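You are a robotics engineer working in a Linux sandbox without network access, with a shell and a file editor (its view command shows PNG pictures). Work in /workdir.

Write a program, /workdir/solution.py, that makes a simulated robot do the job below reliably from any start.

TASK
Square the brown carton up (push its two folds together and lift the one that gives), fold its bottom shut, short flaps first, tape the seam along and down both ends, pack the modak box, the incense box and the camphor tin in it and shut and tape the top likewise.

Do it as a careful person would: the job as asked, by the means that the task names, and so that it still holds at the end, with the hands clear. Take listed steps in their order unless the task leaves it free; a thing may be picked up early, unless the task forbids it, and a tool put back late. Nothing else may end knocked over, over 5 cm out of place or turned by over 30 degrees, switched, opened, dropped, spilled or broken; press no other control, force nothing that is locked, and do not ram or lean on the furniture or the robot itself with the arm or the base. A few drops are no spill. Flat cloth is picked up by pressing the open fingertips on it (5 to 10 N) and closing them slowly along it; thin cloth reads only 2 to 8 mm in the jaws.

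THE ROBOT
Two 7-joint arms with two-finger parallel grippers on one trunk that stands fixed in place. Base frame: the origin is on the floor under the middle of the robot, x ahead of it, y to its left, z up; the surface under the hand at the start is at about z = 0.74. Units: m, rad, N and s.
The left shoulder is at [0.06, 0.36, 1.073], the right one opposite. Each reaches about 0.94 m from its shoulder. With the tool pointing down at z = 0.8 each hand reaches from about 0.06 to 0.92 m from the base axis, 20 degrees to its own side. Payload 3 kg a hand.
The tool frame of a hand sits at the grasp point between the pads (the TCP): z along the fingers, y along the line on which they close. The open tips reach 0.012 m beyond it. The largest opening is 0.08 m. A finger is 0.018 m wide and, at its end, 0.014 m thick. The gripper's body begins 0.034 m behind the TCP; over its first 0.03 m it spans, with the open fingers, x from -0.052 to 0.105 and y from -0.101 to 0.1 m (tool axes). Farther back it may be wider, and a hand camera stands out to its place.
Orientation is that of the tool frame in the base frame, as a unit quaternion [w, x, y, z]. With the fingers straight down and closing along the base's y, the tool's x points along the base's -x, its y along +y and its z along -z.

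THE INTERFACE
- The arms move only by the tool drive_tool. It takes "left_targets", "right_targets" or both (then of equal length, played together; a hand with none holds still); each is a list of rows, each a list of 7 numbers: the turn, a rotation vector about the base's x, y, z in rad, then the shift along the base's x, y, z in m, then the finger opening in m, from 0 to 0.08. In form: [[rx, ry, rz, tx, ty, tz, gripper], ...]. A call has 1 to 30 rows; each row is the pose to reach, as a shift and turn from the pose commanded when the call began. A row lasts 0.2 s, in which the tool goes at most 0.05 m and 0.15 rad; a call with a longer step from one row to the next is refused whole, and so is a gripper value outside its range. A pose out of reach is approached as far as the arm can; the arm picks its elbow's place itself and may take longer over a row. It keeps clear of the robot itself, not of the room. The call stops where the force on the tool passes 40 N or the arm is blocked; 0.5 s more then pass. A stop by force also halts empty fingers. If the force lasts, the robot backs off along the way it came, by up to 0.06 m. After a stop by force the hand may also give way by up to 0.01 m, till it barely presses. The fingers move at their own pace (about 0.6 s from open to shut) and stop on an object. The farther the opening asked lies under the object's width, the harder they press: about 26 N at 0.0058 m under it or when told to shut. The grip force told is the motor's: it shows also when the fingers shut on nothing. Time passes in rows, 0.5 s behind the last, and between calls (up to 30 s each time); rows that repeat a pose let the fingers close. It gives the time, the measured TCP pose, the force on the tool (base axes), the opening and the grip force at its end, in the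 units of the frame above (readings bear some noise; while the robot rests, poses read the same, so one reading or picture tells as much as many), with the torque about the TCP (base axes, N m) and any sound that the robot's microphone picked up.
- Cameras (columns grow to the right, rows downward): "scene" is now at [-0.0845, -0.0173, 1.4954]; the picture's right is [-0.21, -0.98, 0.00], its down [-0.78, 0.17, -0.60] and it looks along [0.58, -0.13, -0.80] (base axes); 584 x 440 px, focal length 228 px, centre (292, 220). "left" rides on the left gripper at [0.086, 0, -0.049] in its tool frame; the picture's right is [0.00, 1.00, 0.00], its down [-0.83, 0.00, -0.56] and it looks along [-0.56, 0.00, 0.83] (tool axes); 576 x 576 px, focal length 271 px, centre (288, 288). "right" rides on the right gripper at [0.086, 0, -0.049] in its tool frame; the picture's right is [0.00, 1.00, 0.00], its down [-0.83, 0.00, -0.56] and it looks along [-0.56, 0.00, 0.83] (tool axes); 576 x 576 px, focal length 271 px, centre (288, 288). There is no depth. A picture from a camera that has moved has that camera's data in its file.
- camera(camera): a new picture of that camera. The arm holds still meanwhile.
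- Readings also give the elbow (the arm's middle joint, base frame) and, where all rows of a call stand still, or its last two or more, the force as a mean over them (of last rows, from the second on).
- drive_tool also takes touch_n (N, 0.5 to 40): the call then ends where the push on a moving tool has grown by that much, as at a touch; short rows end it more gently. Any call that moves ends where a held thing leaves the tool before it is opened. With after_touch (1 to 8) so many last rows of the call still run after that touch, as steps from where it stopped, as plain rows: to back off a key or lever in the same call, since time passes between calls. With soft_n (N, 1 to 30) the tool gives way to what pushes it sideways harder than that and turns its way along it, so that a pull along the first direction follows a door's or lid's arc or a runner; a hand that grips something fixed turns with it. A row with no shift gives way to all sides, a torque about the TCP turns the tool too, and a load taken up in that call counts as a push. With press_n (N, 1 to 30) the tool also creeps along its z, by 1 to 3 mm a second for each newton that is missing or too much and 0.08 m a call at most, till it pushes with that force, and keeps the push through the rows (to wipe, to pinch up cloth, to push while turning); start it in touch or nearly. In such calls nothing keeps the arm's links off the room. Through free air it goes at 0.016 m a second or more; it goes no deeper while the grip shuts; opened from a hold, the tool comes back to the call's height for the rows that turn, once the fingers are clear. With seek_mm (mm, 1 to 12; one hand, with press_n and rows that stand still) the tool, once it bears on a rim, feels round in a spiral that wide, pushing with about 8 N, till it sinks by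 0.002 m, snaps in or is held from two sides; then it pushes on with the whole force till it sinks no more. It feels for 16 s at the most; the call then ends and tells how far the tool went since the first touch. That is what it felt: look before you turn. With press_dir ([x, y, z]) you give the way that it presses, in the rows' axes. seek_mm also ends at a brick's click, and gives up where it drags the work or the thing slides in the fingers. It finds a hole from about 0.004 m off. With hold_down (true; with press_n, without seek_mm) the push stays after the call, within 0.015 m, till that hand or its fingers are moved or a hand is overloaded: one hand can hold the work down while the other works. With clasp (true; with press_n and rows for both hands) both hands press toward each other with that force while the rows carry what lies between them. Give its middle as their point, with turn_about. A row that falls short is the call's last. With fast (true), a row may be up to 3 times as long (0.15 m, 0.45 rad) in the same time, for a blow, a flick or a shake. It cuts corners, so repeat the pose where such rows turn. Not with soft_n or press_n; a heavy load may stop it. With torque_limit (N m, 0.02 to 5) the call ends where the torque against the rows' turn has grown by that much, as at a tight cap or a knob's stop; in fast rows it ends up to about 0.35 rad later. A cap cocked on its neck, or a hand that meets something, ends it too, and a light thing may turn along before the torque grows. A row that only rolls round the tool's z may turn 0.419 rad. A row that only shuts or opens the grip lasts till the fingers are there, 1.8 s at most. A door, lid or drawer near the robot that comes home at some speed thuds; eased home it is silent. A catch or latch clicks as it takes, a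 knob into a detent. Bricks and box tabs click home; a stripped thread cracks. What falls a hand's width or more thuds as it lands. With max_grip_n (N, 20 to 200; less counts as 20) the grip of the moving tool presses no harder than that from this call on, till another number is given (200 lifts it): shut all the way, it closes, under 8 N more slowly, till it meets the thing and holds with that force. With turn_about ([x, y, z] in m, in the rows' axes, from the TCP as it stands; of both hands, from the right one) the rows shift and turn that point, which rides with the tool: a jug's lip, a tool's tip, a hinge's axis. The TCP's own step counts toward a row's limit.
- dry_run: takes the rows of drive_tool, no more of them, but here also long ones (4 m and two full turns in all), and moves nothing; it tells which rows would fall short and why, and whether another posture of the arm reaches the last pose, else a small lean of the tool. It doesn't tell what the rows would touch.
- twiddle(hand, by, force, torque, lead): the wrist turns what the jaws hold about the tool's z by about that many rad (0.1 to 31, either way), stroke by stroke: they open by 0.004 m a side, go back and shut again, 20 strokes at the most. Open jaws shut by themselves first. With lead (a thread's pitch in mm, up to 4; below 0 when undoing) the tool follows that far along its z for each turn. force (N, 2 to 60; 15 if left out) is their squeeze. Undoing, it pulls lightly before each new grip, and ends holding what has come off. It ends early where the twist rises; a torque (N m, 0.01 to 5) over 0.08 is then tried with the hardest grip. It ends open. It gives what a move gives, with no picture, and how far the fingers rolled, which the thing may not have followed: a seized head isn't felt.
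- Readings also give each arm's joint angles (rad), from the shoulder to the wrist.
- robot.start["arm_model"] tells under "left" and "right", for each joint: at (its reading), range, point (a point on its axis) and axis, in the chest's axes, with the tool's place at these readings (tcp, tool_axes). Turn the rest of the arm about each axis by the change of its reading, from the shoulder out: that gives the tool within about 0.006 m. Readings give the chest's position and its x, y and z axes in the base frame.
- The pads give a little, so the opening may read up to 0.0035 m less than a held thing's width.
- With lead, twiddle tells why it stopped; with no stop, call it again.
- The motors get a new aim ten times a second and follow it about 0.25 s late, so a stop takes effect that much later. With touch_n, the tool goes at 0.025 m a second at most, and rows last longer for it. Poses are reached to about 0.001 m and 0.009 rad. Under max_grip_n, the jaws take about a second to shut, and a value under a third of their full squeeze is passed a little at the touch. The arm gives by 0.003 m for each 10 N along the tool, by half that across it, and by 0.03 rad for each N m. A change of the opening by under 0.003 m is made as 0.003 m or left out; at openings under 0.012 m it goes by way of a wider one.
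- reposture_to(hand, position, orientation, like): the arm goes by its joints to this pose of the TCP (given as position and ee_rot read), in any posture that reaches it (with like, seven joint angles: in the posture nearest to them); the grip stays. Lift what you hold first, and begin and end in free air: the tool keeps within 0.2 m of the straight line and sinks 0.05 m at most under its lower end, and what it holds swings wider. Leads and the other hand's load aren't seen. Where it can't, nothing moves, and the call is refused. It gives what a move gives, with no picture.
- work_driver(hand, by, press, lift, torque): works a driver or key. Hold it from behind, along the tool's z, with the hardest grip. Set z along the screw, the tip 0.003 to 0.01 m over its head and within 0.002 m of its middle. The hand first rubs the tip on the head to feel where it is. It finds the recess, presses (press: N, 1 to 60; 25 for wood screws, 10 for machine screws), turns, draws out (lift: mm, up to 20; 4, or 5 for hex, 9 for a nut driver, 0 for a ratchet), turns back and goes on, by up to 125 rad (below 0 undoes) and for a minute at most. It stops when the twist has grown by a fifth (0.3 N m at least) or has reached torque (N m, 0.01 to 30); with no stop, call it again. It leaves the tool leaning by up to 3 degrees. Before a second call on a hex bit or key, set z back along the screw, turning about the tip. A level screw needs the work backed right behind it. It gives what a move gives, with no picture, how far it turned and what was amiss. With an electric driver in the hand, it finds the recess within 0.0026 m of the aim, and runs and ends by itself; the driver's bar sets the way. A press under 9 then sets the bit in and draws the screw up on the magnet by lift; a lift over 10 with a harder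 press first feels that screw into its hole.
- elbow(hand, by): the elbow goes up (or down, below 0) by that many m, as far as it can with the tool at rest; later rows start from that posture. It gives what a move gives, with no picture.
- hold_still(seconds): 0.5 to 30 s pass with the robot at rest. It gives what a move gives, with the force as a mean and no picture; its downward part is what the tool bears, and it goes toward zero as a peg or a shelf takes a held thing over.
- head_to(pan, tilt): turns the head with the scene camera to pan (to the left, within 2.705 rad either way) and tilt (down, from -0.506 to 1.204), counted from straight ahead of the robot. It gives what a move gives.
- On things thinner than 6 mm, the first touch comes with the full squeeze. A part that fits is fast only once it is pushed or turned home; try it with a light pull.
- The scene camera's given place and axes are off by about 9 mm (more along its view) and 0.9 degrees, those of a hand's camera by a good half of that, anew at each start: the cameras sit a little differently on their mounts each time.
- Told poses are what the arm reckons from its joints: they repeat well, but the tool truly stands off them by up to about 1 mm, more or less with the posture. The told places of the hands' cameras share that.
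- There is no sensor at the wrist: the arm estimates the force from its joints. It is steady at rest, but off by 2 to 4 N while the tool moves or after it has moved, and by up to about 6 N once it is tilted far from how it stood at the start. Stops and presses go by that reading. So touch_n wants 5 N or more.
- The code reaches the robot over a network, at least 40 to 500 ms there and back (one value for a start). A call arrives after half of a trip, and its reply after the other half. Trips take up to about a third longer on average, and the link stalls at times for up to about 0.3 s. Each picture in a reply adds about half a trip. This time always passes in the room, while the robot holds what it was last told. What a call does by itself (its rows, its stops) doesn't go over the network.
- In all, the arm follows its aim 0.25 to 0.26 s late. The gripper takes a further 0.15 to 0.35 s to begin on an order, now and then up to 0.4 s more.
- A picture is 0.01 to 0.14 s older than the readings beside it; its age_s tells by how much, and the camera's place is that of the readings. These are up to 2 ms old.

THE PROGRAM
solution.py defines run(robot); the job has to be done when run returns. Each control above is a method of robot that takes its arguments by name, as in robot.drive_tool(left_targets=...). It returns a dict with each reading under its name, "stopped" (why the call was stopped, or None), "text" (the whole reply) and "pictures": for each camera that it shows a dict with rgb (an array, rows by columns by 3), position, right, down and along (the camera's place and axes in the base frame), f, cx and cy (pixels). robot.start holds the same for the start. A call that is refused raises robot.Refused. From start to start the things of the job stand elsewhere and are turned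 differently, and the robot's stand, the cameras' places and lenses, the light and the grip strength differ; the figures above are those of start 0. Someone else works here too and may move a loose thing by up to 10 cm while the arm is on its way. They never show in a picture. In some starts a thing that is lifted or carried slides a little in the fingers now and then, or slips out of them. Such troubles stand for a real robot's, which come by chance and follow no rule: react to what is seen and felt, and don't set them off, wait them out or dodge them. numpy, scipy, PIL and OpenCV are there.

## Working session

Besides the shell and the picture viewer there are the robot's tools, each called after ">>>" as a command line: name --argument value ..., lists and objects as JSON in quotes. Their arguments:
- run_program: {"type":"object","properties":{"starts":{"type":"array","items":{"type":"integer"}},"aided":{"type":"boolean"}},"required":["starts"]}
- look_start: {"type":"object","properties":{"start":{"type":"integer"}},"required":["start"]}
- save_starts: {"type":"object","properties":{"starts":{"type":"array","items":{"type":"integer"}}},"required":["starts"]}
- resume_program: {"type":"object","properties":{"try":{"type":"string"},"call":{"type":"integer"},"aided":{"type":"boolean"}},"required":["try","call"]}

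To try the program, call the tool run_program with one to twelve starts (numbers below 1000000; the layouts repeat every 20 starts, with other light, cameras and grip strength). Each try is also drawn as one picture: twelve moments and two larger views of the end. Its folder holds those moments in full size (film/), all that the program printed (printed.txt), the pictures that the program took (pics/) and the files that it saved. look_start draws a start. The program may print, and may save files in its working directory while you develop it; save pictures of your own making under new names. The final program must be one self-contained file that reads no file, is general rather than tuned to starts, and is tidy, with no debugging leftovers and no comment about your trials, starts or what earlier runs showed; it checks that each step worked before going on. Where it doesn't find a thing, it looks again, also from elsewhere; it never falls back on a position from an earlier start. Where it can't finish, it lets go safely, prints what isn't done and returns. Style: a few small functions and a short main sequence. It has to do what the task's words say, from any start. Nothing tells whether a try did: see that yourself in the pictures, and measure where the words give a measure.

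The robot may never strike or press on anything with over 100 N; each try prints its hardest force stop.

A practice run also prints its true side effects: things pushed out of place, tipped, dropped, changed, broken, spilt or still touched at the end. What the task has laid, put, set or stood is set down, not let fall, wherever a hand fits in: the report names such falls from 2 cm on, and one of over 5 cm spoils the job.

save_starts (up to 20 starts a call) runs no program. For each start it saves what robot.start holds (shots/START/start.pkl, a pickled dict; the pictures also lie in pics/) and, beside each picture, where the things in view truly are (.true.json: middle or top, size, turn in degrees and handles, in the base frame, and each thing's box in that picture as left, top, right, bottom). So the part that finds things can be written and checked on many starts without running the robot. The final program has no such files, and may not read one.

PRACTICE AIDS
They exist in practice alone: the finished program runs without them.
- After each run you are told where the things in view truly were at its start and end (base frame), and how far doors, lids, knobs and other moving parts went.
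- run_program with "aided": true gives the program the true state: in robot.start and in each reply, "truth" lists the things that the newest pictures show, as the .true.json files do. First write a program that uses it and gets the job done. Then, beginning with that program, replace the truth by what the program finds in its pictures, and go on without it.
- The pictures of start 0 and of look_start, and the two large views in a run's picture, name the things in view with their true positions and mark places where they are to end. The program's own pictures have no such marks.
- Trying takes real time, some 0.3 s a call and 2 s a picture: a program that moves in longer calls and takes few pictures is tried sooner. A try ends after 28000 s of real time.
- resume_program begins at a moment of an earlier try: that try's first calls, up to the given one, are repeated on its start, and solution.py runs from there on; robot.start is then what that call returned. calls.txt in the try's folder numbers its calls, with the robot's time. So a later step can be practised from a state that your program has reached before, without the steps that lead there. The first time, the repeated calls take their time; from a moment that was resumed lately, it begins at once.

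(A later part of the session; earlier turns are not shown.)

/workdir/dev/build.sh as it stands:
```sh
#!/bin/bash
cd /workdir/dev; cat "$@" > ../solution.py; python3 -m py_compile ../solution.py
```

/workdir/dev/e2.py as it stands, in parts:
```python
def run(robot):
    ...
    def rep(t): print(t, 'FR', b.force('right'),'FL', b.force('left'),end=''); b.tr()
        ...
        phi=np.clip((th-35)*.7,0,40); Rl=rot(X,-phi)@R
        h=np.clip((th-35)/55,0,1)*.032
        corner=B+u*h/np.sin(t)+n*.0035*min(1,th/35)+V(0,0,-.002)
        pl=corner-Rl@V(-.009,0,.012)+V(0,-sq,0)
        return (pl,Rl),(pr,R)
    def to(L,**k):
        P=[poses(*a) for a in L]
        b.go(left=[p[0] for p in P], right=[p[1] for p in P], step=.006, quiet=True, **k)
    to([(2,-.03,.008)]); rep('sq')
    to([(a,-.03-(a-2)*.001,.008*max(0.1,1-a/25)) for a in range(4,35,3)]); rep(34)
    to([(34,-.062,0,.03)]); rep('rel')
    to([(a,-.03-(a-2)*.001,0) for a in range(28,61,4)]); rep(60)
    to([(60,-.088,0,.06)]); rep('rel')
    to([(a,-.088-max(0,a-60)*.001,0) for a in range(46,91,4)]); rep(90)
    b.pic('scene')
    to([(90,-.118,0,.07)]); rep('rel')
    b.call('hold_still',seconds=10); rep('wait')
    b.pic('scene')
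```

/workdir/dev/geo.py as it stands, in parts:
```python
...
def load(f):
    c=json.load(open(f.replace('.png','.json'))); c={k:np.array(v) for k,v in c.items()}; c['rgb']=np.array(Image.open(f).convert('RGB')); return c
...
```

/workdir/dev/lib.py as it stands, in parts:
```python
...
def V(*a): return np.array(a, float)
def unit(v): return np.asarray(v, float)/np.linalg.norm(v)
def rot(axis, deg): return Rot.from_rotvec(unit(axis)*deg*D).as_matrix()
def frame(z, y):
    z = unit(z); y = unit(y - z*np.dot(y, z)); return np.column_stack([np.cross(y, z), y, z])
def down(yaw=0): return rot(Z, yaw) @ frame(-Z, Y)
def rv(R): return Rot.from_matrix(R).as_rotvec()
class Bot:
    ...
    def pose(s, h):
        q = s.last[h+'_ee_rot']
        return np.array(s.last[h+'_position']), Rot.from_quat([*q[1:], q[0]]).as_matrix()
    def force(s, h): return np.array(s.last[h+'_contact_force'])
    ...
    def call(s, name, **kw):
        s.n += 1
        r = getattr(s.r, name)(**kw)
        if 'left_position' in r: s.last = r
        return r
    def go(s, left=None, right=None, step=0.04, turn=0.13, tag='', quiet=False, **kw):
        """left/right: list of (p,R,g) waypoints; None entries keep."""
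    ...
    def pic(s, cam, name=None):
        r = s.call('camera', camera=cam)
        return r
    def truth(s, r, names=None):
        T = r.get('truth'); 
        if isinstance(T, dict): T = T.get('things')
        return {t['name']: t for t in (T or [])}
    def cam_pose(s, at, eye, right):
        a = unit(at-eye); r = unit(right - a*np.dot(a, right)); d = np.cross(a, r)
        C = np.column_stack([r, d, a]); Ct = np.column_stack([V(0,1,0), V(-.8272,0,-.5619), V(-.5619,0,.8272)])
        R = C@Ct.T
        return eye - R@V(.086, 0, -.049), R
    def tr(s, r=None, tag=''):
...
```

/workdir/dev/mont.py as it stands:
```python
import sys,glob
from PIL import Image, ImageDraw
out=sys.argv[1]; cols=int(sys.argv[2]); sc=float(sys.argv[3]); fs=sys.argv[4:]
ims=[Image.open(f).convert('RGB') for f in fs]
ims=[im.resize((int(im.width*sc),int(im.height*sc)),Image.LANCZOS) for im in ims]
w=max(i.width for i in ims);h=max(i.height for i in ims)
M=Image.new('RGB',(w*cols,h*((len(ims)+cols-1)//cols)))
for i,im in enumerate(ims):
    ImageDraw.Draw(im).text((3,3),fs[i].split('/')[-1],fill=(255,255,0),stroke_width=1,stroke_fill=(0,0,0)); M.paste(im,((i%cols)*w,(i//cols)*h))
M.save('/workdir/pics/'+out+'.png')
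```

```bash
cd /workdir/dev; python3 - <<'E'
s=open('e2.py').read()
s=s.replace("to([(2,-.03,.008)]); rep('sq')","to([(2,-.03,.0115)]); rep('sq')\n    to([(a,-.03,.0115) for a in (3,4,5,6,8,10)]); rep(10)")
s=s.replace("to([(a,-.03-(a-2)*.001,.008*max(0.1,1-a/25)) for a in range(4,35,3)])","to([(a,-.03-(a-10)*.00133,.0115*max(0.1,1-(a-10)/20)) for a in range(13,35,3)])")
s=s.replace("    to([(34,-.062,0,.03)]); rep('rel')\n    to([(a,-.03-(a-2)*.001,0) for a in range(28,61,4)]); rep(60)\n    to([(60,-.088,0,.06)]); rep('rel')\n    to([(a,-.088-max(0,a-60)*.001,0) for a in range(46,91,4)]); rep(90)",
"""    for A in (50,66,78,90):
        to([(a,-.062-(a-34)*.001,0.001) for a in range(A-8,A+1,4)]); rep(A)""")
s=s.replace("    to([(90,-.118,0,.07)]); rep('rel')","    for k in (.005,.01,.02,.04,.07):\n        to([(90,-.118,0,k)]); rep('rel')")
open('e2.py','w').write(s)
E
./build.sh lib.py e2.py
```

```text
(no output)
```

>>> run_program --starts '[15]' --aided true

```text
start 15: the program ran to its end; ended at 44 s after 20 calls; force stops 0; side effects: prasad carton is still touched; prasad carton right is still touched; prasad carton left is still touched; picture: runs/007_start15/film.png
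truly, at the start (base frame, m): modak box middle [0.37, 0.11, 0.76], turned -90.0 degrees; brown carton inside top [0.417, -0.13, 0.813], turned -90.0 degrees; incense box middle [0.47, 0.11, 0.755], turned -90.0 degrees; camphor tin middle [0.57, 0.11, 0.757], turned -90.0 degrees; carton leaflet middle [0.76, -0.18, 0.873], turned -90.0 degrees; brown carton back top flap middle [0.543, -0.27, 0.751], turned to 0.0 degrees (shut 90.0, open 0.0); brown carton back wall middle [0.46, -0.27, 0.751], turned to 178.0 degrees (shut 90.0, open 0.0); brown carton front top flap middle [0.543, -0.13, 0.742], turned to 0.0 degrees (shut 90.0, open 0.0); red tape gun middle [0.47, -0.5, 0.769], turned 10.0 degrees; brown carton left top flap middle [0.539, -0.1, 0.748], turned to 0.0 degrees (shut 90.0, open 0.0); brown carton back bottom flap middle [0.376, -0.27, 0.751], turned to 0.0 degrees (shut 90.0, open 0.0); brown carton left wall middle [0.46, -0.1, 0.748], turned to 2.0 degrees (shut 90.0, open 0.0); brown carton front bottom flap middle [0.376, -0.13, 0.742], turned to 0.0 degrees (shut 90.0, open 0.0); brown carton left bottom flap middle [0.38, -0.1, 0.748], turned to 0.0 degrees (shut 90.0, open 0.0)
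truly, at the end (base frame, m): brown carton middle [0.459, -0.214, 0.761], turned -90.0 degrees; modak box middle [0.37, 0.11, 0.76], turned -90.0 degrees; incense box middle [0.47, 0.11, 0.755], turned -90.0 degrees; camphor tin middle [0.57, 0.11, 0.757], turned -90.0 degrees; brown carton left wall middle [0.459, -0.151, 0.834], turned to 63.5 degrees (shut 90.0, open 0.0); brown carton left top flap middle [0.539, -0.151, 0.834], turned to 0.0 degrees (shut 90.0, open 0.0); brown carton left bottom flap middle [0.379, -0.151, 0.834], turned to 0.0 degrees (shut 90.0, open 0.0); brown carton back wall middle [0.459, -0.29, 0.883], turned to 116.5 degrees (shut 90.0, open 0.0); brown carton right bottom flap middle [0.379, -0.353, 0.81], turned to -0.0 degrees (shut 90.0, open 0.0); brown carton back top flap middle [0.543, -0.29, 0.883], turned to 0.0 degrees (shut 90.0, open 0.0); brown carton back bottom flap middle [0.375, -0.29, 0.882], turned to 0.0 degrees (shut 90.0, open 0.0); brown carton front top flap middle [0.543, -0.214, 0.761], turned to 0.1 degrees (shut 90.0, open 0.0); brown carton front bottom flap middle [0.375, -0.214, 0.761], turned to 0.1 degrees (shut 90.0, open 0.0); red tape gun middle [0.47, -0.5, 0.769], turned 10.0 degrees; carton leaflet middle [0.76, -0.18, 0.873], turned -90.0 degrees
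truly, parts that move: brown carton back top flap turns from 90 (shut) to 0 (open) degrees: 0 at the start, 0 to 0 on the way, 0 at the end; brown carton back wall turns from 90 (shut) to 0 (open) degrees: 178 at the start, 82.5 to 178 on the way, 116.5 at the end; brown carton front top flap turns from 90 (shut) to 0 (open) degrees: 0 at the start, 0 to 0.1 on the way, 0.1 at the end; brown carton left top flap turns from 90 (shut) to 0 (open) degrees: 0 at the start, 0 to 0 on the way, 0 at the end; brown carton back bottom flap turns from 90 (shut) to 0 (open) degrees: 0 at the start, 0 to 0 on the way, 0 at the end; brown carton left wall turns from 90 (shut) to 0 (open) degrees: 2 at the start, 2 to 97.5 on the way, 63.5 at the end; brown carton front bottom flap turns from 90 (shut) to 0 (open) degrees: 0 at the start, 0 to 0.1 on the way, 0.1 at the end; brown carton left bottom flap turns from 90 (shut) to 0 (open) degrees: 0 at the start, 0 to 0 on the way, 0 at the end
sq FR [ -0.4 -28.5   1.7] FL [-1.7 28.1  8.6]    TR  lw=2 bw=178 ltf=0 lbf=0 btf=0 ftf=0 bbf=0 fbf=0 bwp [0.459, -0.37, 0.749] in [0.418, -0.13, 0.813]
10 FR [ -0.3 -30.2   2.5] FL [-0.9 27.5  5.6]    TR  lw=10 bw=170 ltf=0 lbf=0 btf=0 ftf=0 bbf=0 fbf=0 bwp [0.459, -0.367, 0.769] in [0.418, -0.129, 0.813]
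34 FR [-1.8 -5.6  0.1] FL [-0.8  6.5  0.2]    TR  lw=30 ltf=0 lbf=0 bw=150 ftf=0 btf=0 fbf=0 bbf=0 bwp [0.459, -0.379, 0.821] in [0.417, -0.158, 0.817]
50 FR [-1.2 -7.6  6.7] FL [-1.1 12.5 -1.2]    TR  lw=52 ltf=0 lbf=0 bw=128 btf=0 ftf=0 bbf=0 fbf=0 bwp [0.46, -0.37, 0.849] in [0.418, -0.182, 0.818]
66 FR [-2.3 -3.3  1.1] FL [-0.5  3.   0.1]    TR  lw=74 ltf=0 lbf=0 bw=106 btf=0 ftf=0 bbf=0 fbf=0 bwp [0.459, -0.351, 0.873] in [0.417, -0.206, 0.823]
78 FR [-1.9 -1.5 -1.3] FL [-1.5  3.3 -0.7]    TR  lw=86 ltf=0 lbf=0 bw=94 btf=0 ftf=0 bbf=0 fbf=0 bwp [0.458, -0.335, 0.881] in [0.417, -0.217, 0.826]
90 FR [-2.  -1.5  1.8] FL [-0.6  2.  -1.4]    TR  lw=98 ltf=0 lbf=0 bw=82 btf=0 ftf=0 bbf=0 fbf=0 bwp [0.459, -0.317, 0.883] in [0.417, -0.226, 0.829]
rel FR [-1.3  0.1  0.6] FL [-0.7  1.7 -0.7]    TR  lw=95 rbf=-0 ltf=0 lbf=0 bw=85 btf=0 ftf=0 bbf=0 fbf=0 | carton [0.459, -0.214, 0.758] y-90.0 t9 bwp [0.459, -0.323, 0.883]
rel FR [-1.   0.7 -1.1] FL [-0.4  1.7 -0.4]    TR  lw=92 rbf=-0 ltf=0 lbf=0 bw=88 btf=0 ftf=0 bbf=0 fbf=0 | carton [0.459, -0.214, 0.758] y-90.0 t9 bwp [0.459, -0.328, 0.883]
rel FR [-1.4  0.9 -1.1] FL [-0.7  1.6 -0.6]    TR  lw=88 rbf=-0 ltf=0 lbf=0 bw=92 btf=0 ftf=0 bbf=0 fbf=0 | carton [0.459, -0.214, 0.759] y-90.0 t8 bwp [0.458, -0.339, 0.883]
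rel FR [-1.1 -1.2 -0.2] FL [-0.2  1.3 -0.5]    TR  lw=78 rbf=-0 ltf=0 lbf=0 bw=102 btf=0 bbf=0 ftf=0 fbf=0 | carton [0.459, -0.214, 0.761] y-90.0 t7 bwp [0.459, -0.359, 0.883]
rel FR [-2.6  0.8 -1.2] FL [-0.5  1.  -0.2]    TR  lw=64 ltf=0 lbf=0 bw=116 rbf=-0 btf=0 bbf=0 ftf=0 fbf=0 | carton [0.459, -0.214, 0.761] y-90.0 t6 bwp [0.459, -0.389, 0.87]
wait FR [-2.5  0.5 -1.1] FL [-0.4  1.4 -0.4]    TR  lw=64 ltf=0 lbf=0 bw=116 rbf=-0 btf=0 bbf=0 ftf=0 fbf=0 | carton [0.459, -0.214, 0.761] y-90.0 t6 bwp [0.459, -0.389, 0.87]
```

```bash
cd /workdir/dev; cat > e3.py <<'E'
def run(robot):
    b = Bot(robot)
    def rep(t): print(t, 'FR', b.force('right'),'FL', b.force('left'),end=''); b.tr()
    b.go(left=(b.cmd['left'][0]+V(0,.02,0.005),), step=.004, quiet=True); rep('l')
    b.go(right=(b.cmd['right'][0]+V(0,-.03,0),), step=.004, quiet=True); rep('r')
    b.go(right=(b.cmd['right'][0]+V(0,-.03,0.05),), step=.004, quiet=True); rep('r')
    b.call('hold_still',seconds=20); rep('wait')
    b.pic('scene')
E
./build.sh lib.py e3.py; r=../runs/007_start15/pics; python3 - <<'E'
from PIL import Image
import glob
fs=sorted(glob.glob('/workdir/runs/007_start15/pics/*scene.png'))[1:]
for i,f in enumerate(fs): Image.open(f).crop((170,90,440,300)).resize((810,630),Image.LANCZOS).save(f'/tmp/{i}.png')
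E
python3 mont.py a 2 1 /tmp/0.png /tmp/1.png
```

```text
(no output)
```

>>> resume_program --try "007_start15" --call 20 --aided true

```text
start 15: the program ran to its end; ended at 74 s after 5 calls; force stops 0; side effects: none; picture: runs/008_start15/film.png
truly, at the start (base frame, m): modak box middle [0.37, 0.11, 0.76], turned -90.0 degrees; brown carton inside top [0.417, -0.13, 0.813], turned -90.0 degrees; incense box middle [0.47, 0.11, 0.755], turned -90.0 degrees; camphor tin middle [0.57, 0.11, 0.757], turned -90.0 degrees; carton leaflet middle [0.76, -0.18, 0.873], turned -90.0 degrees; brown carton back top flap middle [0.543, -0.27, 0.751], turned to 0.0 degrees (shut 90.0, open 0.0); brown carton back wall middle [0.46, -0.27, 0.751], turned to 178.0 degrees (shut 90.0, open 0.0); brown carton front top flap middle [0.543, -0.13, 0.742], turned to 0.0 degrees (shut 90.0, open 0.0); red tape gun middle [0.47, -0.5, 0.769], turned 10.0 degrees; brown carton left top flap middle [0.539, -0.1, 0.748], turned to 0.0 degrees (shut 90.0, open 0.0); brown carton back bottom flap middle [0.376, -0.27, 0.751], turned to 0.0 degrees (shut 90.0, open 0.0); brown carton left wall middle [0.46, -0.1, 0.748], turned to 2.0 degrees (shut 90.0, open 0.0); brown carton front bottom flap middle [0.376, -0.13, 0.742], turned to 0.0 degrees (shut 90.0, open 0.0); brown carton left bottom flap middle [0.38, -0.1, 0.748], turned to 0.0 degrees (shut 90.0, open 0.0)
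truly, at the end (base frame, m): brown carton middle [0.459, -0.209, 0.742], turned -90.0 degrees; modak box middle [0.37, 0.11, 0.76], turned -90.0 degrees; brown carton inside top [0.417, -0.209, 0.813], turned -90.0 degrees; incense box middle [0.47, 0.11, 0.755], turned -90.0 degrees; camphor tin middle [0.57, 0.11, 0.757], turned -90.0 degrees; brown carton left wall middle [0.459, -0.161, 0.791], turned to 41.2 degrees (shut 90.0, open 0.0); brown carton left top flap middle [0.539, -0.161, 0.791], turned to 0.0 degrees (shut 90.0, open 0.0); brown carton left bottom flap middle [0.379, -0.161, 0.791], turned to 0.0 degrees (shut 90.0, open 0.0); brown carton front top flap middle [0.543, -0.209, 0.742], turned to 0.1 degrees (shut 90.0, open 0.0); brown carton front bottom flap middle [0.375, -0.209, 0.742], turned to 0.1 degrees (shut 90.0, open 0.0); red tape gun middle [0.47, -0.5, 0.769], turned 10.0 degrees; brown carton right wall middle [0.459, -0.363, 0.788], turned to 41.2 degrees (shut 90.0, open 0.0); brown carton back wall middle [0.459, -0.314, 0.838], turned to 138.8 degrees (shut 90.0, open 0.0); brown carton right top flap middle [0.539, -0.363, 0.788], turned to -0.0 degrees (shut 90.0, open 0.0); brown carton right bottom flap middle [0.379, -0.363, 0.788], turned to -0.0 degrees (shut 90.0, open 0.0); brown carton back top flap middle [0.543, -0.314, 0.838], turned to 0.0 degrees (shut 90.0, open 0.0)
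truly, parts that move: brown carton back top flap turns from 90 (shut) to 0 (open) degrees: 0 at the start, 0 to 0 on the way, 0 at the end; brown carton back wall turns from 90 (shut) to 0 (open) degrees: 178 at the start, 82.5 to 178 on the way, 138.8 at the end; brown carton front top flap turns from 90 (shut) to 0 (open) degrees: 0 at the start, 0 to 0.1 on the way, 0.1 at the end; brown carton left top flap turns from 90 (shut) to 0 (open) degrees: 0 at the start, 0 to 0 on the way, 0 at the end; brown carton back bottom flap turns from 90 (shut) to 0 (open) degrees: 0 at the start, 0 to 0 on the way, 0 at the end; brown carton left wall turns from 90 (shut) to 0 (open) degrees: 2 at the start, 2 to 97.5 on the way, 41.2 at the end; brown carton front bottom flap turns from 90 (shut) to 0 (open) degrees: 0 at the start, 0 to 0.1 on the way, 0.1 at the end; brown carton left bottom flap turns from 90 (shut) to 0 (open) degrees: 0 at the start, 0 to 0 on the way, 0 at the end
l FR [-2.5  1.2 -0.9] FL [-1.2 -0.5  0.1]    TR  lw=41 bw=139 ltf=0 lbf=0 rbf=-0 btf=0 bbf=0 ftf=0 fbf=0 | carton [0.459, -0.209, 0.742] y-90.0 t0 bwp [0.459, -0.414, 0.836]
r FR [-1.1  0.3  0.1] FL [-1.  -0.8  0. ]    TR  lw=41 ltf=0 lbf=0 bw=139 rbf=-0 btf=0 bbf=0 ftf=0 fbf=0 | carton [0.459, -0.209, 0.742] y-90.0 t0 bwp [0.459, -0.414, 0.836]
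r FR [-0.8  0.   0.2] FL [-0.6 -0.2  0.8]    TR  lw=41 ltf=0 lbf=0 ftf=0 fbf=0 bw=139 rbf=-0 btf=0 bbf=0 | carton [0.459, -0.209, 0.742] y-90.0 t0 bwp [0.459, -0.414, 0.836]
wait FR [-0.8  0.1  0. ] FL [-0.9 -0.5  0.8]    TR  lw=41 ltf=0 lbf=0 ftf=0 fbf=0 bw=139 rbf=-0 btf=0 bbf=0 | carton [0.459, -0.209, 0.742] y-90.0 t0 bwp [0.459, -0.414, 0.836]
```

View /workdir/pics/a.png

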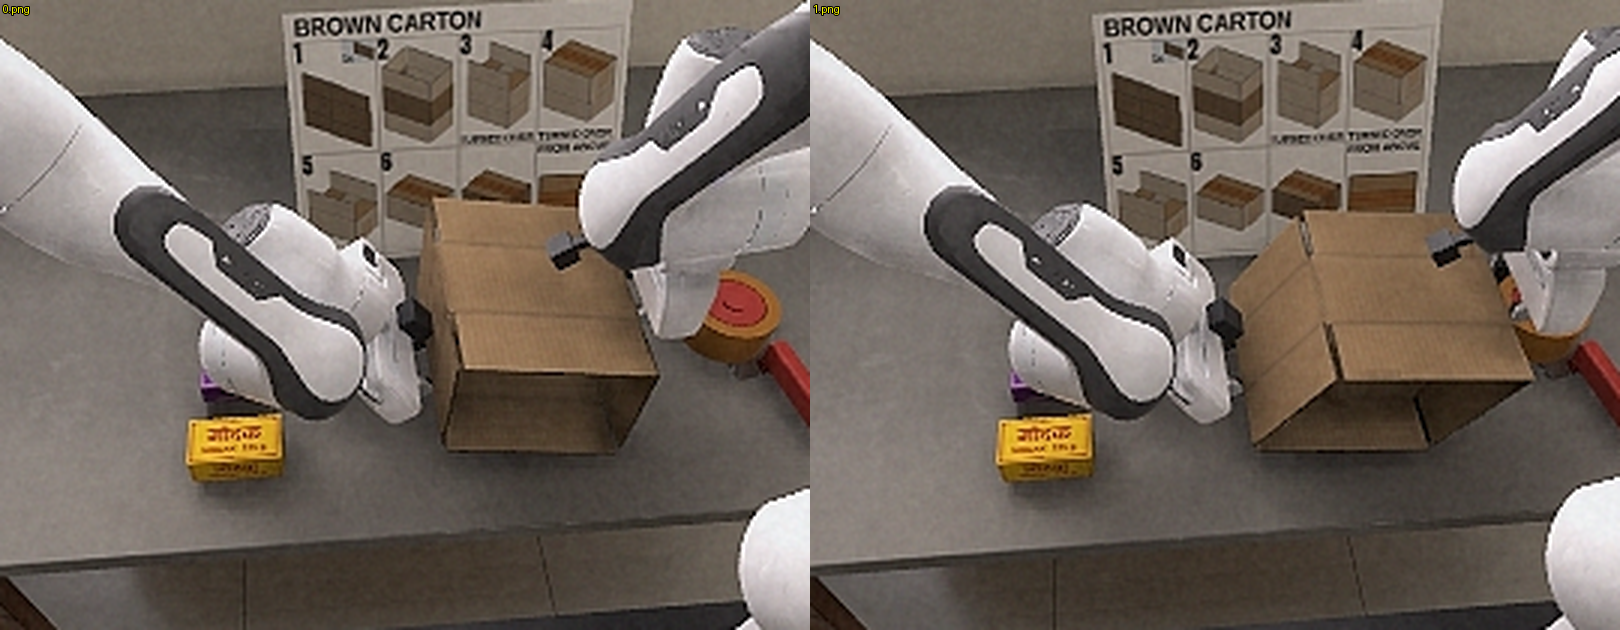

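```bash
cd /workdir/runs; ls 005_start15/pics 007_start15/film; cat 005_start15/pics/*left.json; cd ../dev; python3 mont.py a 3 1 ../runs/005_start15/pics/0[12]*_left.png ../runs/005_start15/film/11* ../runs/008_start15/film/11*
```

```text
005_start15/pics:
000_left.json
000_left.png
000_right.json
000_right.png
000_scene.json
000_scene.png
003_right.json
003_right.png
022_left.json
022_left.png

007_start15/film:
00_0s.png
01_5s.png
02_11s.png
03_11s.png
04_17s.png
05_23s.png
06_25s.png
07_30s.png
08_43s.png
09_43s.png
10_44s.png
11_44s.png
{"position": [0.5569, 0.2515, 1.054], "right": [-0.0015, 1.0, -0.0001], "down": [0.8264, 0.0013, 0.5631], "along": [0.5631, 0.0008, -0.8264], "f": 271.3, "cx": 288.0, "cy": 288.0, "age_s": 0.041}{"position": [0.4612, 0.0835, 0.802], "right": [1.0, -0.0001, -0.0071], "down": [0.0038, -0.8344, 0.5512], "along": [-0.006, -0.5513, -0.8344], "f": 271.3, "cx": 288.0, "cy": 288.0, "age_s": 0.046}
```

View /workdir/pics/a.png

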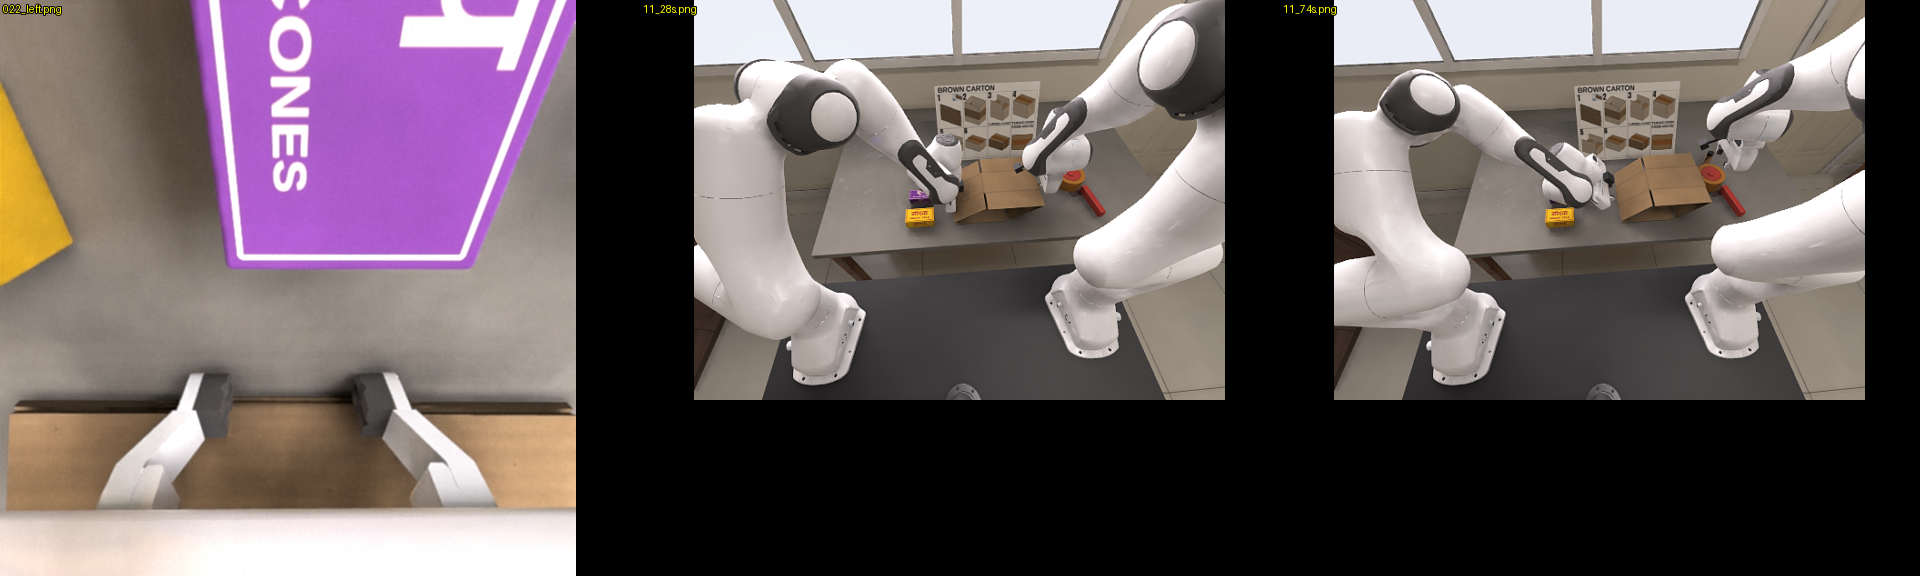

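```bash
cd /workdir/dev; cat > kin.py <<'E'
import pickle, numpy as np
from lib import *
ST=pickle.load(open('/workdir/shots/15/start.pkl','rb'))
class Arm:
    def __init__(s,h):
        m=ST['arm_model'][h]; c=np.array(ST['chest position']); s.h=h
        s.at=np.array(m['at']); s.rng=np.array(m['range']); s.pt=np.array(m['point'])+c; s.ax=np.array([unit(a) for a in m['axis']])
        s.tcp=np.array(m['tcp'])+c; s.R=Rot.from_matrix(np.array(m['tool_axes']).T).as_matrix()
    def fk(s,q):
        R=np.eye(3); t=np.zeros(3); P=[];A=[]
        for i in range(7):
            p=R@s.pt[i]+t; a=R@s.ax[i]; P.append(p);A.append(a)
            d=q[i]-s.at[i]; K=np.array([[0,-a[2],a[1]],[a[2],0,-a[0]],[-a[1],a[0],0]]); Q=np.eye(3)+np.sin(d)*K+(1-np.cos(d))*K@K
            R=Q@R; t=Q@(t-p)+p
        return R@s.tcp+t,R@s.R,np.array(P),np.array(A)
    def ik(s,p,R,q,it=60,null=0.05):
        q=np.array(q,float); mid=s.rng.mean(1); half=(s.rng[:,1]-s.rng[:,0])/2
        for k in range(it):
            p0,R0,P,A=s.fk(q); e=np.r_[p-p0,.3*rv(R@R0.T)]
            J=np.vstack([np.cross(A,p0-P).T,.3*A.T]); Ji=J.T@np.linalg.inv(J@J.T+1e-4*np.eye(6))
            x=(q-mid)/half; g=-np.sign(x)*np.abs(x)**3*null*4
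            dq=Ji@e+(np.eye(7)-Ji@J)@g*(k<it-8); dq*=min(1,.3/np.abs(dq).max())
            q=np.clip(q+dq,s.rng[:,0],s.rng[:,1])
        p0,R0,P,A=s.fk(q); err=np.linalg.norm(np.r_[p-p0,.3*rv(R@R0.T)])
        return q,err,np.minimum(q-s.rng[:,0],s.rng[:,1]-q).min()
    def path(s,W,q,verbose=True):
        cur=s.fk(q)[:2]; out=[]
        for p,R in W:
            d=rv(R@cur[1].T); k=int(max(1,np.linalg.norm(p-cur[0])/.04,np.linalg.norm(d)/.15)); worst=0;mm=9
            for j in range(1,k+1):
                q,e,m=s.ik(cur[0]+(p-cur[0])*j/k,Rot.from_rotvec(d*j/k).as_matrix()@cur[1],q,it=14); worst=max(worst,e);mm=min(mm,m)
            cur=(p,R); out.append((q,worst,mm))
            if verbose: P=s.fk(q)[2]; print(np.round(p,3),'q',np.round(q,2),'err %.3f marg %.2f'%(worst,mm),'elb',np.round(P[3],2),'wr',np.round(P[5],2))
        return out
ARM={h:Arm(h) for h in('left','right')}
if __name__=='__main__':
    print(ARM['right'].fk([-0.138,-0.278,-0.199,2.567,-0.072,0.85,-0.283])[:2])
    q=[-0.138,-0.278,-0.199,2.567,-0.072,0.85,-0.283]
    for yaw in (0,30,60,90,120):
        print('tool z yaw',yaw)
        Q=rot(Z,yaw); s_=Q@Y; R0=frame(Q@X,-s_); c=V(.45,-.13,.84); W=[(V(.45,-.4,1.05),down(10))]
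        for sp,a in((-.11,45),(-.1,20),(.1,0),(.11,-45)):
            u=s_*np.sin(a*D)-Z*np.cos(a*D); R=frame(Q@X,np.cross(-(Q@X),u)); W.append((c+s_*sp-.19*u,R))
        ARM['right'].path(W,q)
E
python3 kin.py
```

```text
(array([ 0.4606, -0.5001,  0.9999]), array([[-1.    , -0.0011, -0.0012],
       [-0.0011,  1.    ,  0.0007],
       [ 0.0012,  0.0007, -1.    ]]))
tool z yaw 0
[ 0.45 -0.4   1.05] q [-0.03 -0.45 -0.07  2.59 -0.04  1.01 -0.25] err 0.000 marg 0.45 elb [-0.01 -0.36  1.39] wr [ 0.36 -0.39  1.26]
[ 0.45  -0.374  0.974] q [-0.63 -0.42  0.73  3.04 -2.86  1.24  1.05] err 0.097 marg 0.00 elb [ 0.03 -0.27  1.39] wr [ 0.27 -0.34  1.08]
[ 0.45  -0.295  1.019] q [-0.45 -0.72  0.97  3.04 -2.72  0.86  0.67] err 0.047 marg 0.00 elb [-0.06 -0.22  1.34] wr [ 0.25 -0.26  1.11]
[ 0.45 -0.03  1.03] q [-0.54 -0.59  1.51  2.58 -1.88  0.79 -0.28] err 0.000 marg 0.04 elb [-0.05 -0.2   1.34] wr [ 0.24 -0.05  1.11]
[0.45  0.114 0.974] q [-0.86 -0.96  1.89  2.18 -1.42  0.64 -1.23] err 0.000 marg 0.53 elb [-0.06 -0.1   1.23] wr [0.24 0.08 1.05]
tool z yaw 30
[ 0.45 -0.4   1.05] q [-0.03 -0.45 -0.07  2.59 -0.04  1.01 -0.25] err 0.000 marg 0.45 elb [-0.01 -0.36  1.39] wr [ 0.36 -0.39  1.26]
[ 0.572 -0.342  0.974] q [ 0.41 -0.06 -0.67  2.96 -2.86  1.39  0.91] err 0.381 marg 0.00 elb [ 0.12 -0.39  1.39] wr [ 0.29 -0.42  1.04]
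[ 0.532 -0.273  1.019] q [ 0.1  -0.25 -0.1   2.97 -2.86  1.19  0.55] err 0.333 marg 0.00 elb [ 0.06 -0.37  1.4 ] wr [ 0.29 -0.36  1.08]
[ 0.4   -0.043  1.03 ] q [-0.2  -0.63  1.2   2.83 -2.69  0.83  0.3 ] err 0.231 marg 0.00 elb [-0.08 -0.25  1.35] wr [ 0.21 -0.12  1.11]
[0.328 0.082 0.974] q [-0.41 -0.76  1.72  2.58 -2.19  0.74 -0.63] err 0.000 marg 0.24 elb [-0.12 -0.19  1.29] wr [ 0.14 -0.01  1.06]
tool z yaw 60
[ 0.45 -0.4   1.05] q [-0.03 -0.45 -0.07  2.59 -0.04  1.01 -0.25] err 0.000 marg 0.45 elb [-0.01 -0.36  1.39] wr [ 0.36 -0.39  1.26]
[ 0.662 -0.252  0.974] q [-0.22  0.38  0.12  2.21  1.91  1.33  1.28] err 0.000 marg 0.54 elb [ 0.25 -0.39  1.34] wr [ 0.52 -0.41  1.05]
[ 0.593 -0.212  1.019] q [-0.23  0.12  0.21  2.46  1.99  1.3   0.85] err 0.000 marg 0.57 elb [ 0.18 -0.37  1.38] wr [ 0.45 -0.37  1.1 ]
[ 0.363 -0.08   1.03 ] q [ 0.36 -0.47  0.24  3.04  2.61  1.12  0.37] err 0.002 marg 0.00 elb [-0.02 -0.37  1.39] wr [ 0.23 -0.24  1.11]
[ 0.238 -0.008  0.974] q [ 1.54 -0.35 -0.49  3.04  2.86  1.26 -0.97] err 0.120 marg 0.00 elb [ 0.1  -0.4   1.39] wr [ 0.16 -0.17  1.08]
tool z yaw 90
[ 0.45 -0.4   1.05] q [-0.03 -0.45 -0.07  2.59 -0.04  1.01 -0.25] err 0.000 marg 0.45 elb [-0.01 -0.36  1.39] wr [ 0.36 -0.39  1.26]
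[ 0.694 -0.13   0.974] q [-0.03  0.66  0.09  1.75  1.56  1.51  1.51] err 0.000 marg 0.55 elb [ 0.32 -0.36  1.27] wr [ 0.64 -0.34  1.04]
[ 0.615 -0.13   1.019] q [-0.1   0.39  0.16  2.08  1.57  1.49  1.03] err 0.000 marg 0.81 elb [ 0.26 -0.37  1.33] wr [ 0.56 -0.34  1.09]
[ 0.35 -0.13  1.03] q [-0.1  -0.3   0.19  2.92  1.67  1.58  0.52] err 0.000 marg 0.11 elb [ 0.04 -0.34  1.4 ] wr [ 0.31 -0.34  1.11]
[ 0.206 -0.13   0.974] q [ 0.58 -1.73  0.27  3.04  1.83  1.14  0.72] err 0.377 marg 0.00 elb [-0.22 -0.52  1.1 ] wr [ 0.05 -0.3   1.28]
tool z yaw 120
[ 0.45 -0.4   1.05] q [-0.03 -0.45 -0.07  2.59 -0.04  1.01 -0.25] err 0.000 marg 0.45 elb [-0.01 -0.36  1.39] wr [ 0.36 -0.39  1.26]
[ 0.662 -0.008  0.974] q [0.17 0.94 0.06 1.28 1.34 1.79 1.69] err 0.000 marg 0.38 elb [ 0.36 -0.3   1.19] wr [ 0.71 -0.22  1.03]
[ 0.593 -0.048  1.019] q [0.11 0.63 0.08 1.69 1.3  1.79 1.15] err 0.000 marg 0.67 elb [ 0.31 -0.33  1.28] wr [ 0.64 -0.26  1.08]
[ 0.363 -0.18   1.03 ] q [-0.05  0.04 -0.01  2.53  1.07  1.87  0.49] err 0.000 marg 0.50 elb [ 0.15 -0.36  1.39] wr [ 0.43 -0.38  1.11]
[ 0.238 -0.252  0.974] q [-0.17 -0.05 -0.13  2.84  0.77  1.82 -0.54] err 0.000 marg 0.20 elb [ 0.12 -0.38  1.39] wr [ 0.32 -0.44  1.06]
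```

```bash
cd /workdir/dev; cat > e4.py <<'E'
def run(robot):
    b = Bot(robot); b.gun=True
    def rep(t): print(t, 'p',b.pose('right')[0],'F', b.force('right'),'T', b.last['right_ft_torque'],'w',b.last['right_gripper_width'], b.last['right_grasp_force'], [l for l in b.last['text'].split('\n') if 'sound' in l or 'stop' in l or 'reach' in l]); t=b.truth(b.last).get('red tape gun'); print('     ',t and (t['centre'],t['yaw'],t['tilt'],t.get('handles')))
    R=down(10); u=-R[:,0]; p=V(.381,-.533,.769)+.04*u
    pl,Rl=b.cam_pose(V(.49,-.2,.77),V(.49,.0,.90),-X)
    b.go(left=[(V(.5,.15,1.0),Rl,.08),(pl,)], right=[(p+V(0,0,.2),R,.05),(p,)], quiet=True); b.pic('right')
    b.go(right=(None,None,0.), quiet=True); rep('shut')
    b.go(right=(p+V(0,0,.25),), step=.02, quiet=True); b.call('hold_still',seconds=1); rep('lift')
    b.pic('right')
    R2=frame(Y,X)
    b.go(right=[(V(.55,-.3,1.05),R2),(V(.55,-.2,.975),)], quiet=True); b.call('hold_still',seconds=1); rep('vert')
    b.pic('left'); b.pic('scene')
    b.go(right=(V(.55,-.2,.93),), touch_n=6, step=.004, quiet=True); rep('touch'); b.pic('left')
    b.go(right=(b.cmd['right'][0]-V(0,0,.003),), quiet=True); rep('press')
    for i in range(4):
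        b.go(right=(b.cmd['right'][0]-V(.025,0,0),), step=.005, quiet=True); rep('roll')
    b.pic('left')
    b.go(right=(b.cmd['right'][0]+V(0,0,.03),), step=.005, quiet=True); rep('up')
    b.pic('left')
E
./build.sh lib.py e4.py
```

```text
(no output)
```

>>> run_program --starts '[15]' --aided true

```text
start 15: the program ran to its end; ended at 38 s after 20 calls; force stops 0; side effects: tape gun is still touched; prasad incense is still touched; picture: runs/009_start15/film.png
truly, at the start (base frame, m): modak box middle [0.37, 0.11, 0.76], turned -90.0 degrees; brown carton inside top [0.417, -0.13, 0.813], turned -90.0 degrees; incense box middle [0.47, 0.11, 0.755], turned -90.0 degrees; camphor tin middle [0.57, 0.11, 0.757], turned -90.0 degrees; carton leaflet middle [0.76, -0.18, 0.873], turned -90.0 degrees; brown carton back top flap middle [0.543, -0.27, 0.751], turned to 0.0 degrees (shut 90.0, open 0.0); brown carton back wall middle [0.46, -0.27, 0.751], turned to 178.0 degrees (shut 90.0, open 0.0); brown carton front top flap middle [0.543, -0.13, 0.742], turned to 0.0 degrees (shut 90.0, open 0.0); red tape gun middle [0.47, -0.5, 0.769], turned 10.0 degrees; brown carton left top flap middle [0.539, -0.1, 0.748], turned to 0.0 degrees (shut 90.0, open 0.0); brown carton back bottom flap middle [0.376, -0.27, 0.751], turned to 0.0 degrees (shut 90.0, open 0.0); brown carton left wall middle [0.46, -0.1, 0.748], turned to 2.0 degrees (shut 90.0, open 0.0); brown carton front bottom flap middle [0.376, -0.13, 0.742], turned to 0.0 degrees (shut 90.0, open 0.0); brown carton left bottom flap middle [0.38, -0.1, 0.748], turned to 0.0 degrees (shut 90.0, open 0.0)
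truly, at the end (base frame, m): modak box middle [0.37, 0.11, 0.76], turned -90.0 degrees; brown carton inside top [0.417, -0.13, 0.813], turned -90.0 degrees; incense box middle [0.47, 0.108, 0.755], turned -90.0 degrees; red tape gun middle [0.467, -0.2, 0.932], turned 110.0 degrees; brown carton left wall middle [0.46, -0.1, 0.748], turned to 2.0 degrees (shut 90.0, open 0.0); brown carton left top flap middle [0.539, -0.1, 0.748], turned to 0.0 degrees (shut 90.0, open 0.0); brown carton front top flap middle [0.543, -0.13, 0.742], turned to 0.1 degrees (shut 90.0, open 0.0); brown carton left bottom flap middle [0.38, -0.1, 0.748], turned to 0.0 degrees (shut 90.0, open 0.0); brown carton front bottom flap middle [0.376, -0.13, 0.742], turned to 0.1 degrees (shut 90.0, open 0.0); brown carton back wall middle [0.46, -0.27, 0.751], turned to 178.0 degrees (shut 90.0, open 0.0); brown carton back top flap middle [0.543, -0.27, 0.75], turned to 0.4 degrees (shut 90.0, open 0.0); brown carton back bottom flap middle [0.376, -0.27, 0.751], turned to 0.0 degrees (shut 90.0, open 0.0); carton leaflet middle [0.76, -0.18, 0.873], turned -90.0 degrees
truly, parts that move: brown carton back top flap turns from 90 (shut) to 0 (open) degrees: 0 at the start, 0 to 0.5 on the way, 0.4 at the end; brown carton back wall turns from 90 (shut) to 0 (open) degrees: 178 at the start, 178 to 178 on the way, 178 at the end; brown carton front top flap turns from 90 (shut) to 0 (open) degrees: 0 at the start, 0 to 0.1 on the way, 0.1 at the end; brown carton left top flap turns from 90 (shut) to 0 (open) degrees: 0 at the start, 0 to 0 on the way, 0 at the end; brown carton back bottom flap turns from 90 (shut) to 0 (open) degrees: 0 at the start, 0 to 0 on the way, 0 at the end; brown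 carton left wall turns from 90 (shut) to 0 (open) degrees: 2 at the start, 2 to 2 on the way, 2 at the end; brown carton front bottom flap turns from 90 (shut) to 0 (open) degrees: 0 at the start, 0 to 0.1 on the way, 0.1 at the end; brown carton left bottom flap turns from 90 (shut) to 0 (open) degrees: 0 at the start, 0 to 0 on the way, 0 at the end
shut p [ 0.4201 -0.5262  0.7688] F [-0.2 -0.8 -1.1] T [-0.19, 0.11, -0.12] w 0.022 37.1 []
      ([0.47, -0.5, 0.769], 10.0, 0, [[0.381, -0.533, 0.769]])
lift p [ 0.4198 -0.5269  1.0184] F [-1.   0.3 -4.6] T [-0.07, 0.26, -0.1] w 0.022 36.8 []
      ([0.47, -0.501, 1.018], 10.0, 0, [[0.381, -0.534, 1.019]])
vert p [ 0.5498 -0.1999  0.9747] F [-3.6  2.6 -4.5] T [-0.13, 0.23, -0.16] w 0.022 37.1 []
      ([0.567, -0.2, 0.921], 81.0, 90, [[0.55, -0.2, 1.014]])
[11]  t=25.0 stop=stopped in row 6 (right hand): the force on the tool changed by as much as was asked; the commanded pose now lies on the row's line, as far along as the tool got
    r p=[ 0.5499 -0.2002  0.9597] err=[-0.1 -0.2 29.7] rerr=0.0 F=[-4.4  2.1 -3. ] T=[-0.06, 0.24, -0.21] w=0.022 g=37.0 q=[-0.01  0.39 -0.1   2.26  1.5   1.66  0.49]
    >> stopped in row 6 (right hand): the force on the tool changed by as much as was asked; the commanded pose now lies on the row's line, as far along as the tool got
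touch p [ 0.5499 -0.2002  0.9597] F [-4.4  2.1 -3. ] T [-0.06, 0.24, -0.21] w 0.022 37.0 ["stopped in row 6 (right hand): the force on the tool changed by as much as was asked; the commanded pose now lies on the row's line, as far along as the tool got"]
      ([0.567, -0.2, 0.906], 81.0, 90, [[0.55, -0.201, 0.999]])
press p [ 0.5504 -0.2     0.9595] F [-3.8  2.   3.3] T [-0.13, 0.37, -0.2] w 0.022 37.1 []
      ([0.568, -0.2, 0.905], 108.0, 90, [[0.551, -0.2, 0.999]])
roll p [ 0.5261 -0.2004  0.9595] F [-2.7  3.7  4.4] T [-0.07, 0.24, -0.28] w 0.022 36.8 []
      ([0.543, -0.2, 0.905], 126.0, 90, [[0.526, -0.201, 0.999]])
roll p [ 0.5008 -0.2     0.9595] F [-2.5  1.4  4.8] T [-0.09, 0.35, -0.1] w 0.022 37.0 []
      ([0.518, -0.2, 0.905], 123.0, 90, [[0.501, -0.201, 0.999]])
roll p [ 0.4758 -0.2002  0.9594] F [-4.   2.4  4.1] T [-0.04, 0.26, -0.29] w 0.022 37.2 []
      ([0.493, -0.2, 0.905], 135.0, 90, [[0.476, -0.201, 0.999]])
roll p [ 0.4507 -0.2003  0.9596] F [-2.6  2.2  3.1] T [0.1, 0.34, -0.15] w 0.022 37.5 []
      ([0.468, -0.2, 0.905], 137.0, 90, [[0.451, -0.201, 0.999]])
up p [ 0.4495 -0.2004  0.9864] F [-5.   0.9 -7.4] T [0.08, 0.13, -0.45] w 0.022 37.3 []
      ([0.467, -0.2, 0.932], 111.0, 90, [[0.45, -0.201, 1.026]])
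```

```bash
cd /workdir/dev; ls ../runs/009_start15/pics/*.png; python3 mont.py a 3 1 $(ls ../runs/009_start15/pics/*.png | tail -6)
```

```text
../runs/009_start15/pics/000_left.png
../runs/009_start15/pics/000_right.png
../runs/009_start15/pics/000_scene.png
../runs/009_start15/pics/003_right.png
../runs/009_start15/pics/008_right.png
../runs/009_start15/pics/012_left.png
../runs/009_start15/pics/013_scene.png
../runs/009_start15/pics/015_left.png
../runs/009_start15/pics/023_left.png
../runs/009_start15/pics/025_left.png
```

View /workdir/pics/a.png

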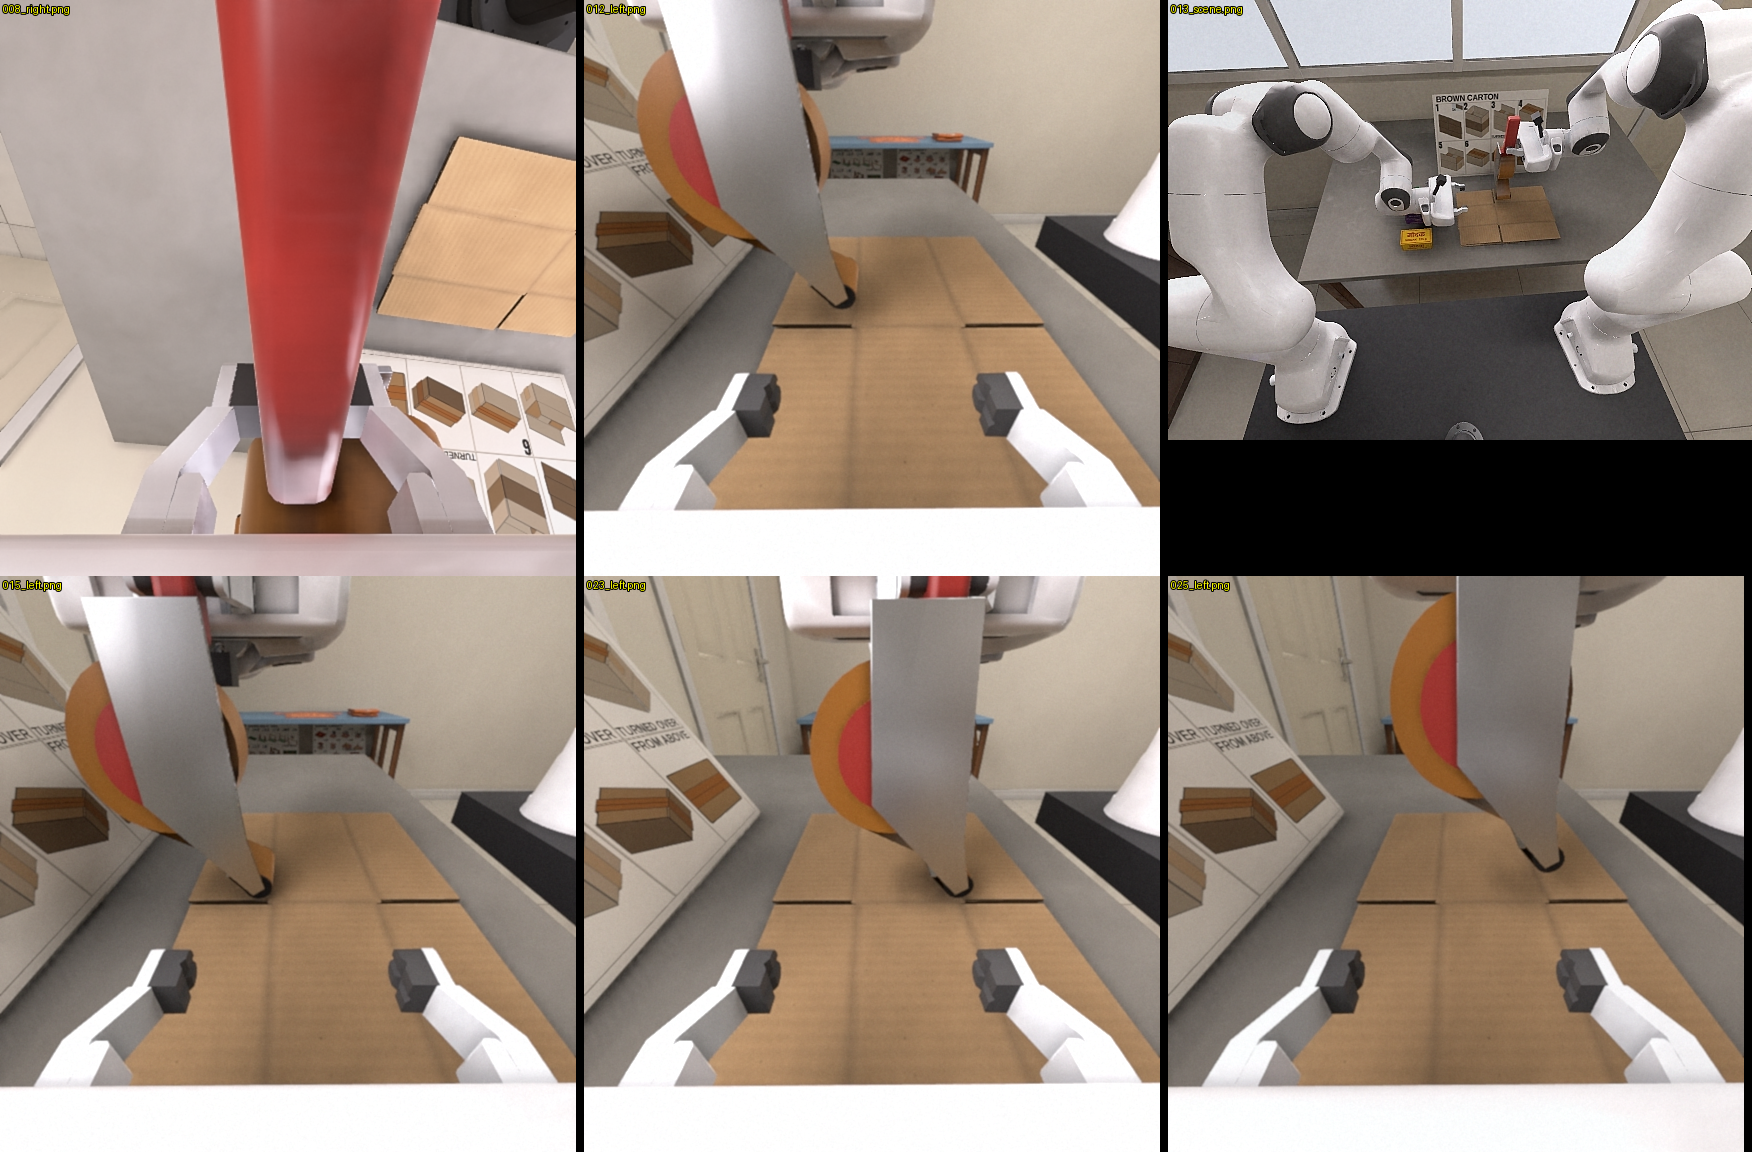

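```bash
cd /workdir/dev; cat ../runs/009_start15/calls.txt | head -12; cat > e5.py <<'E'
def run(robot):
    b = Bot(robot); b.gun=True
    def rep(t): print(t, 'p',b.pose('right')[0],'F', b.force('right'),'T', b.last['right_ft_torque'], [l[:80] for l in b.last['text'].split('\n') if 'sound' in l or 'reach' in l])
    pl,Rl=b.cam_pose(V(.46,-.12,.75),V(.46,.06,.99),-X)
    b.go(left=[(b.cmd['left'][0]+V(0,.06,.06),),(pl,Rl)],quiet=True)
    def gun(c,a):
        R=rot(Y,-a)@frame(Y,X); u=-R[:,0]; v=R[:,1]
        return c-u*.1945+v*.033, R
    for a,y,x0,x1 in ((0,-.10,.47,.39),(35,-.10,.53,.39),(-25,-.2,.53,.42)):
        b.go(right=[gun(V(x0,y,.79),a)],quiet=True); rep('above')
        b.go(right=gun(V(x0,y,.745),a), touch_n=5, step=.004, quiet=True); rep('touch')
        b.go(right=(b.cmd['right'][0]-V(0,0,.003),), quiet=True); rep('press')
        b.go(right=(b.cmd['right'][0]+V(x1-x0,0,0),), step=.005, quiet=True); rep('roll')
        b.go(right=(b.cmd['right'][0]+V(0,0,.04),), step=.005, quiet=True); rep('up')
        b.pic('left')
E
./build.sh lib.py e5.py
```

```text
1 5.8 s drive_tool
2 6.2 s camera
3 8.4 s drive_tool
4 12.0 s drive_tool
5 13.9 s hold_still
6 14.3 s camera
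7 19.6 s drive_tool
8 21.5 s hold_still
9 21.9 s camera
10 22.6 s camera
11 25.0 s drive_tool
12 25.4 s camera
```

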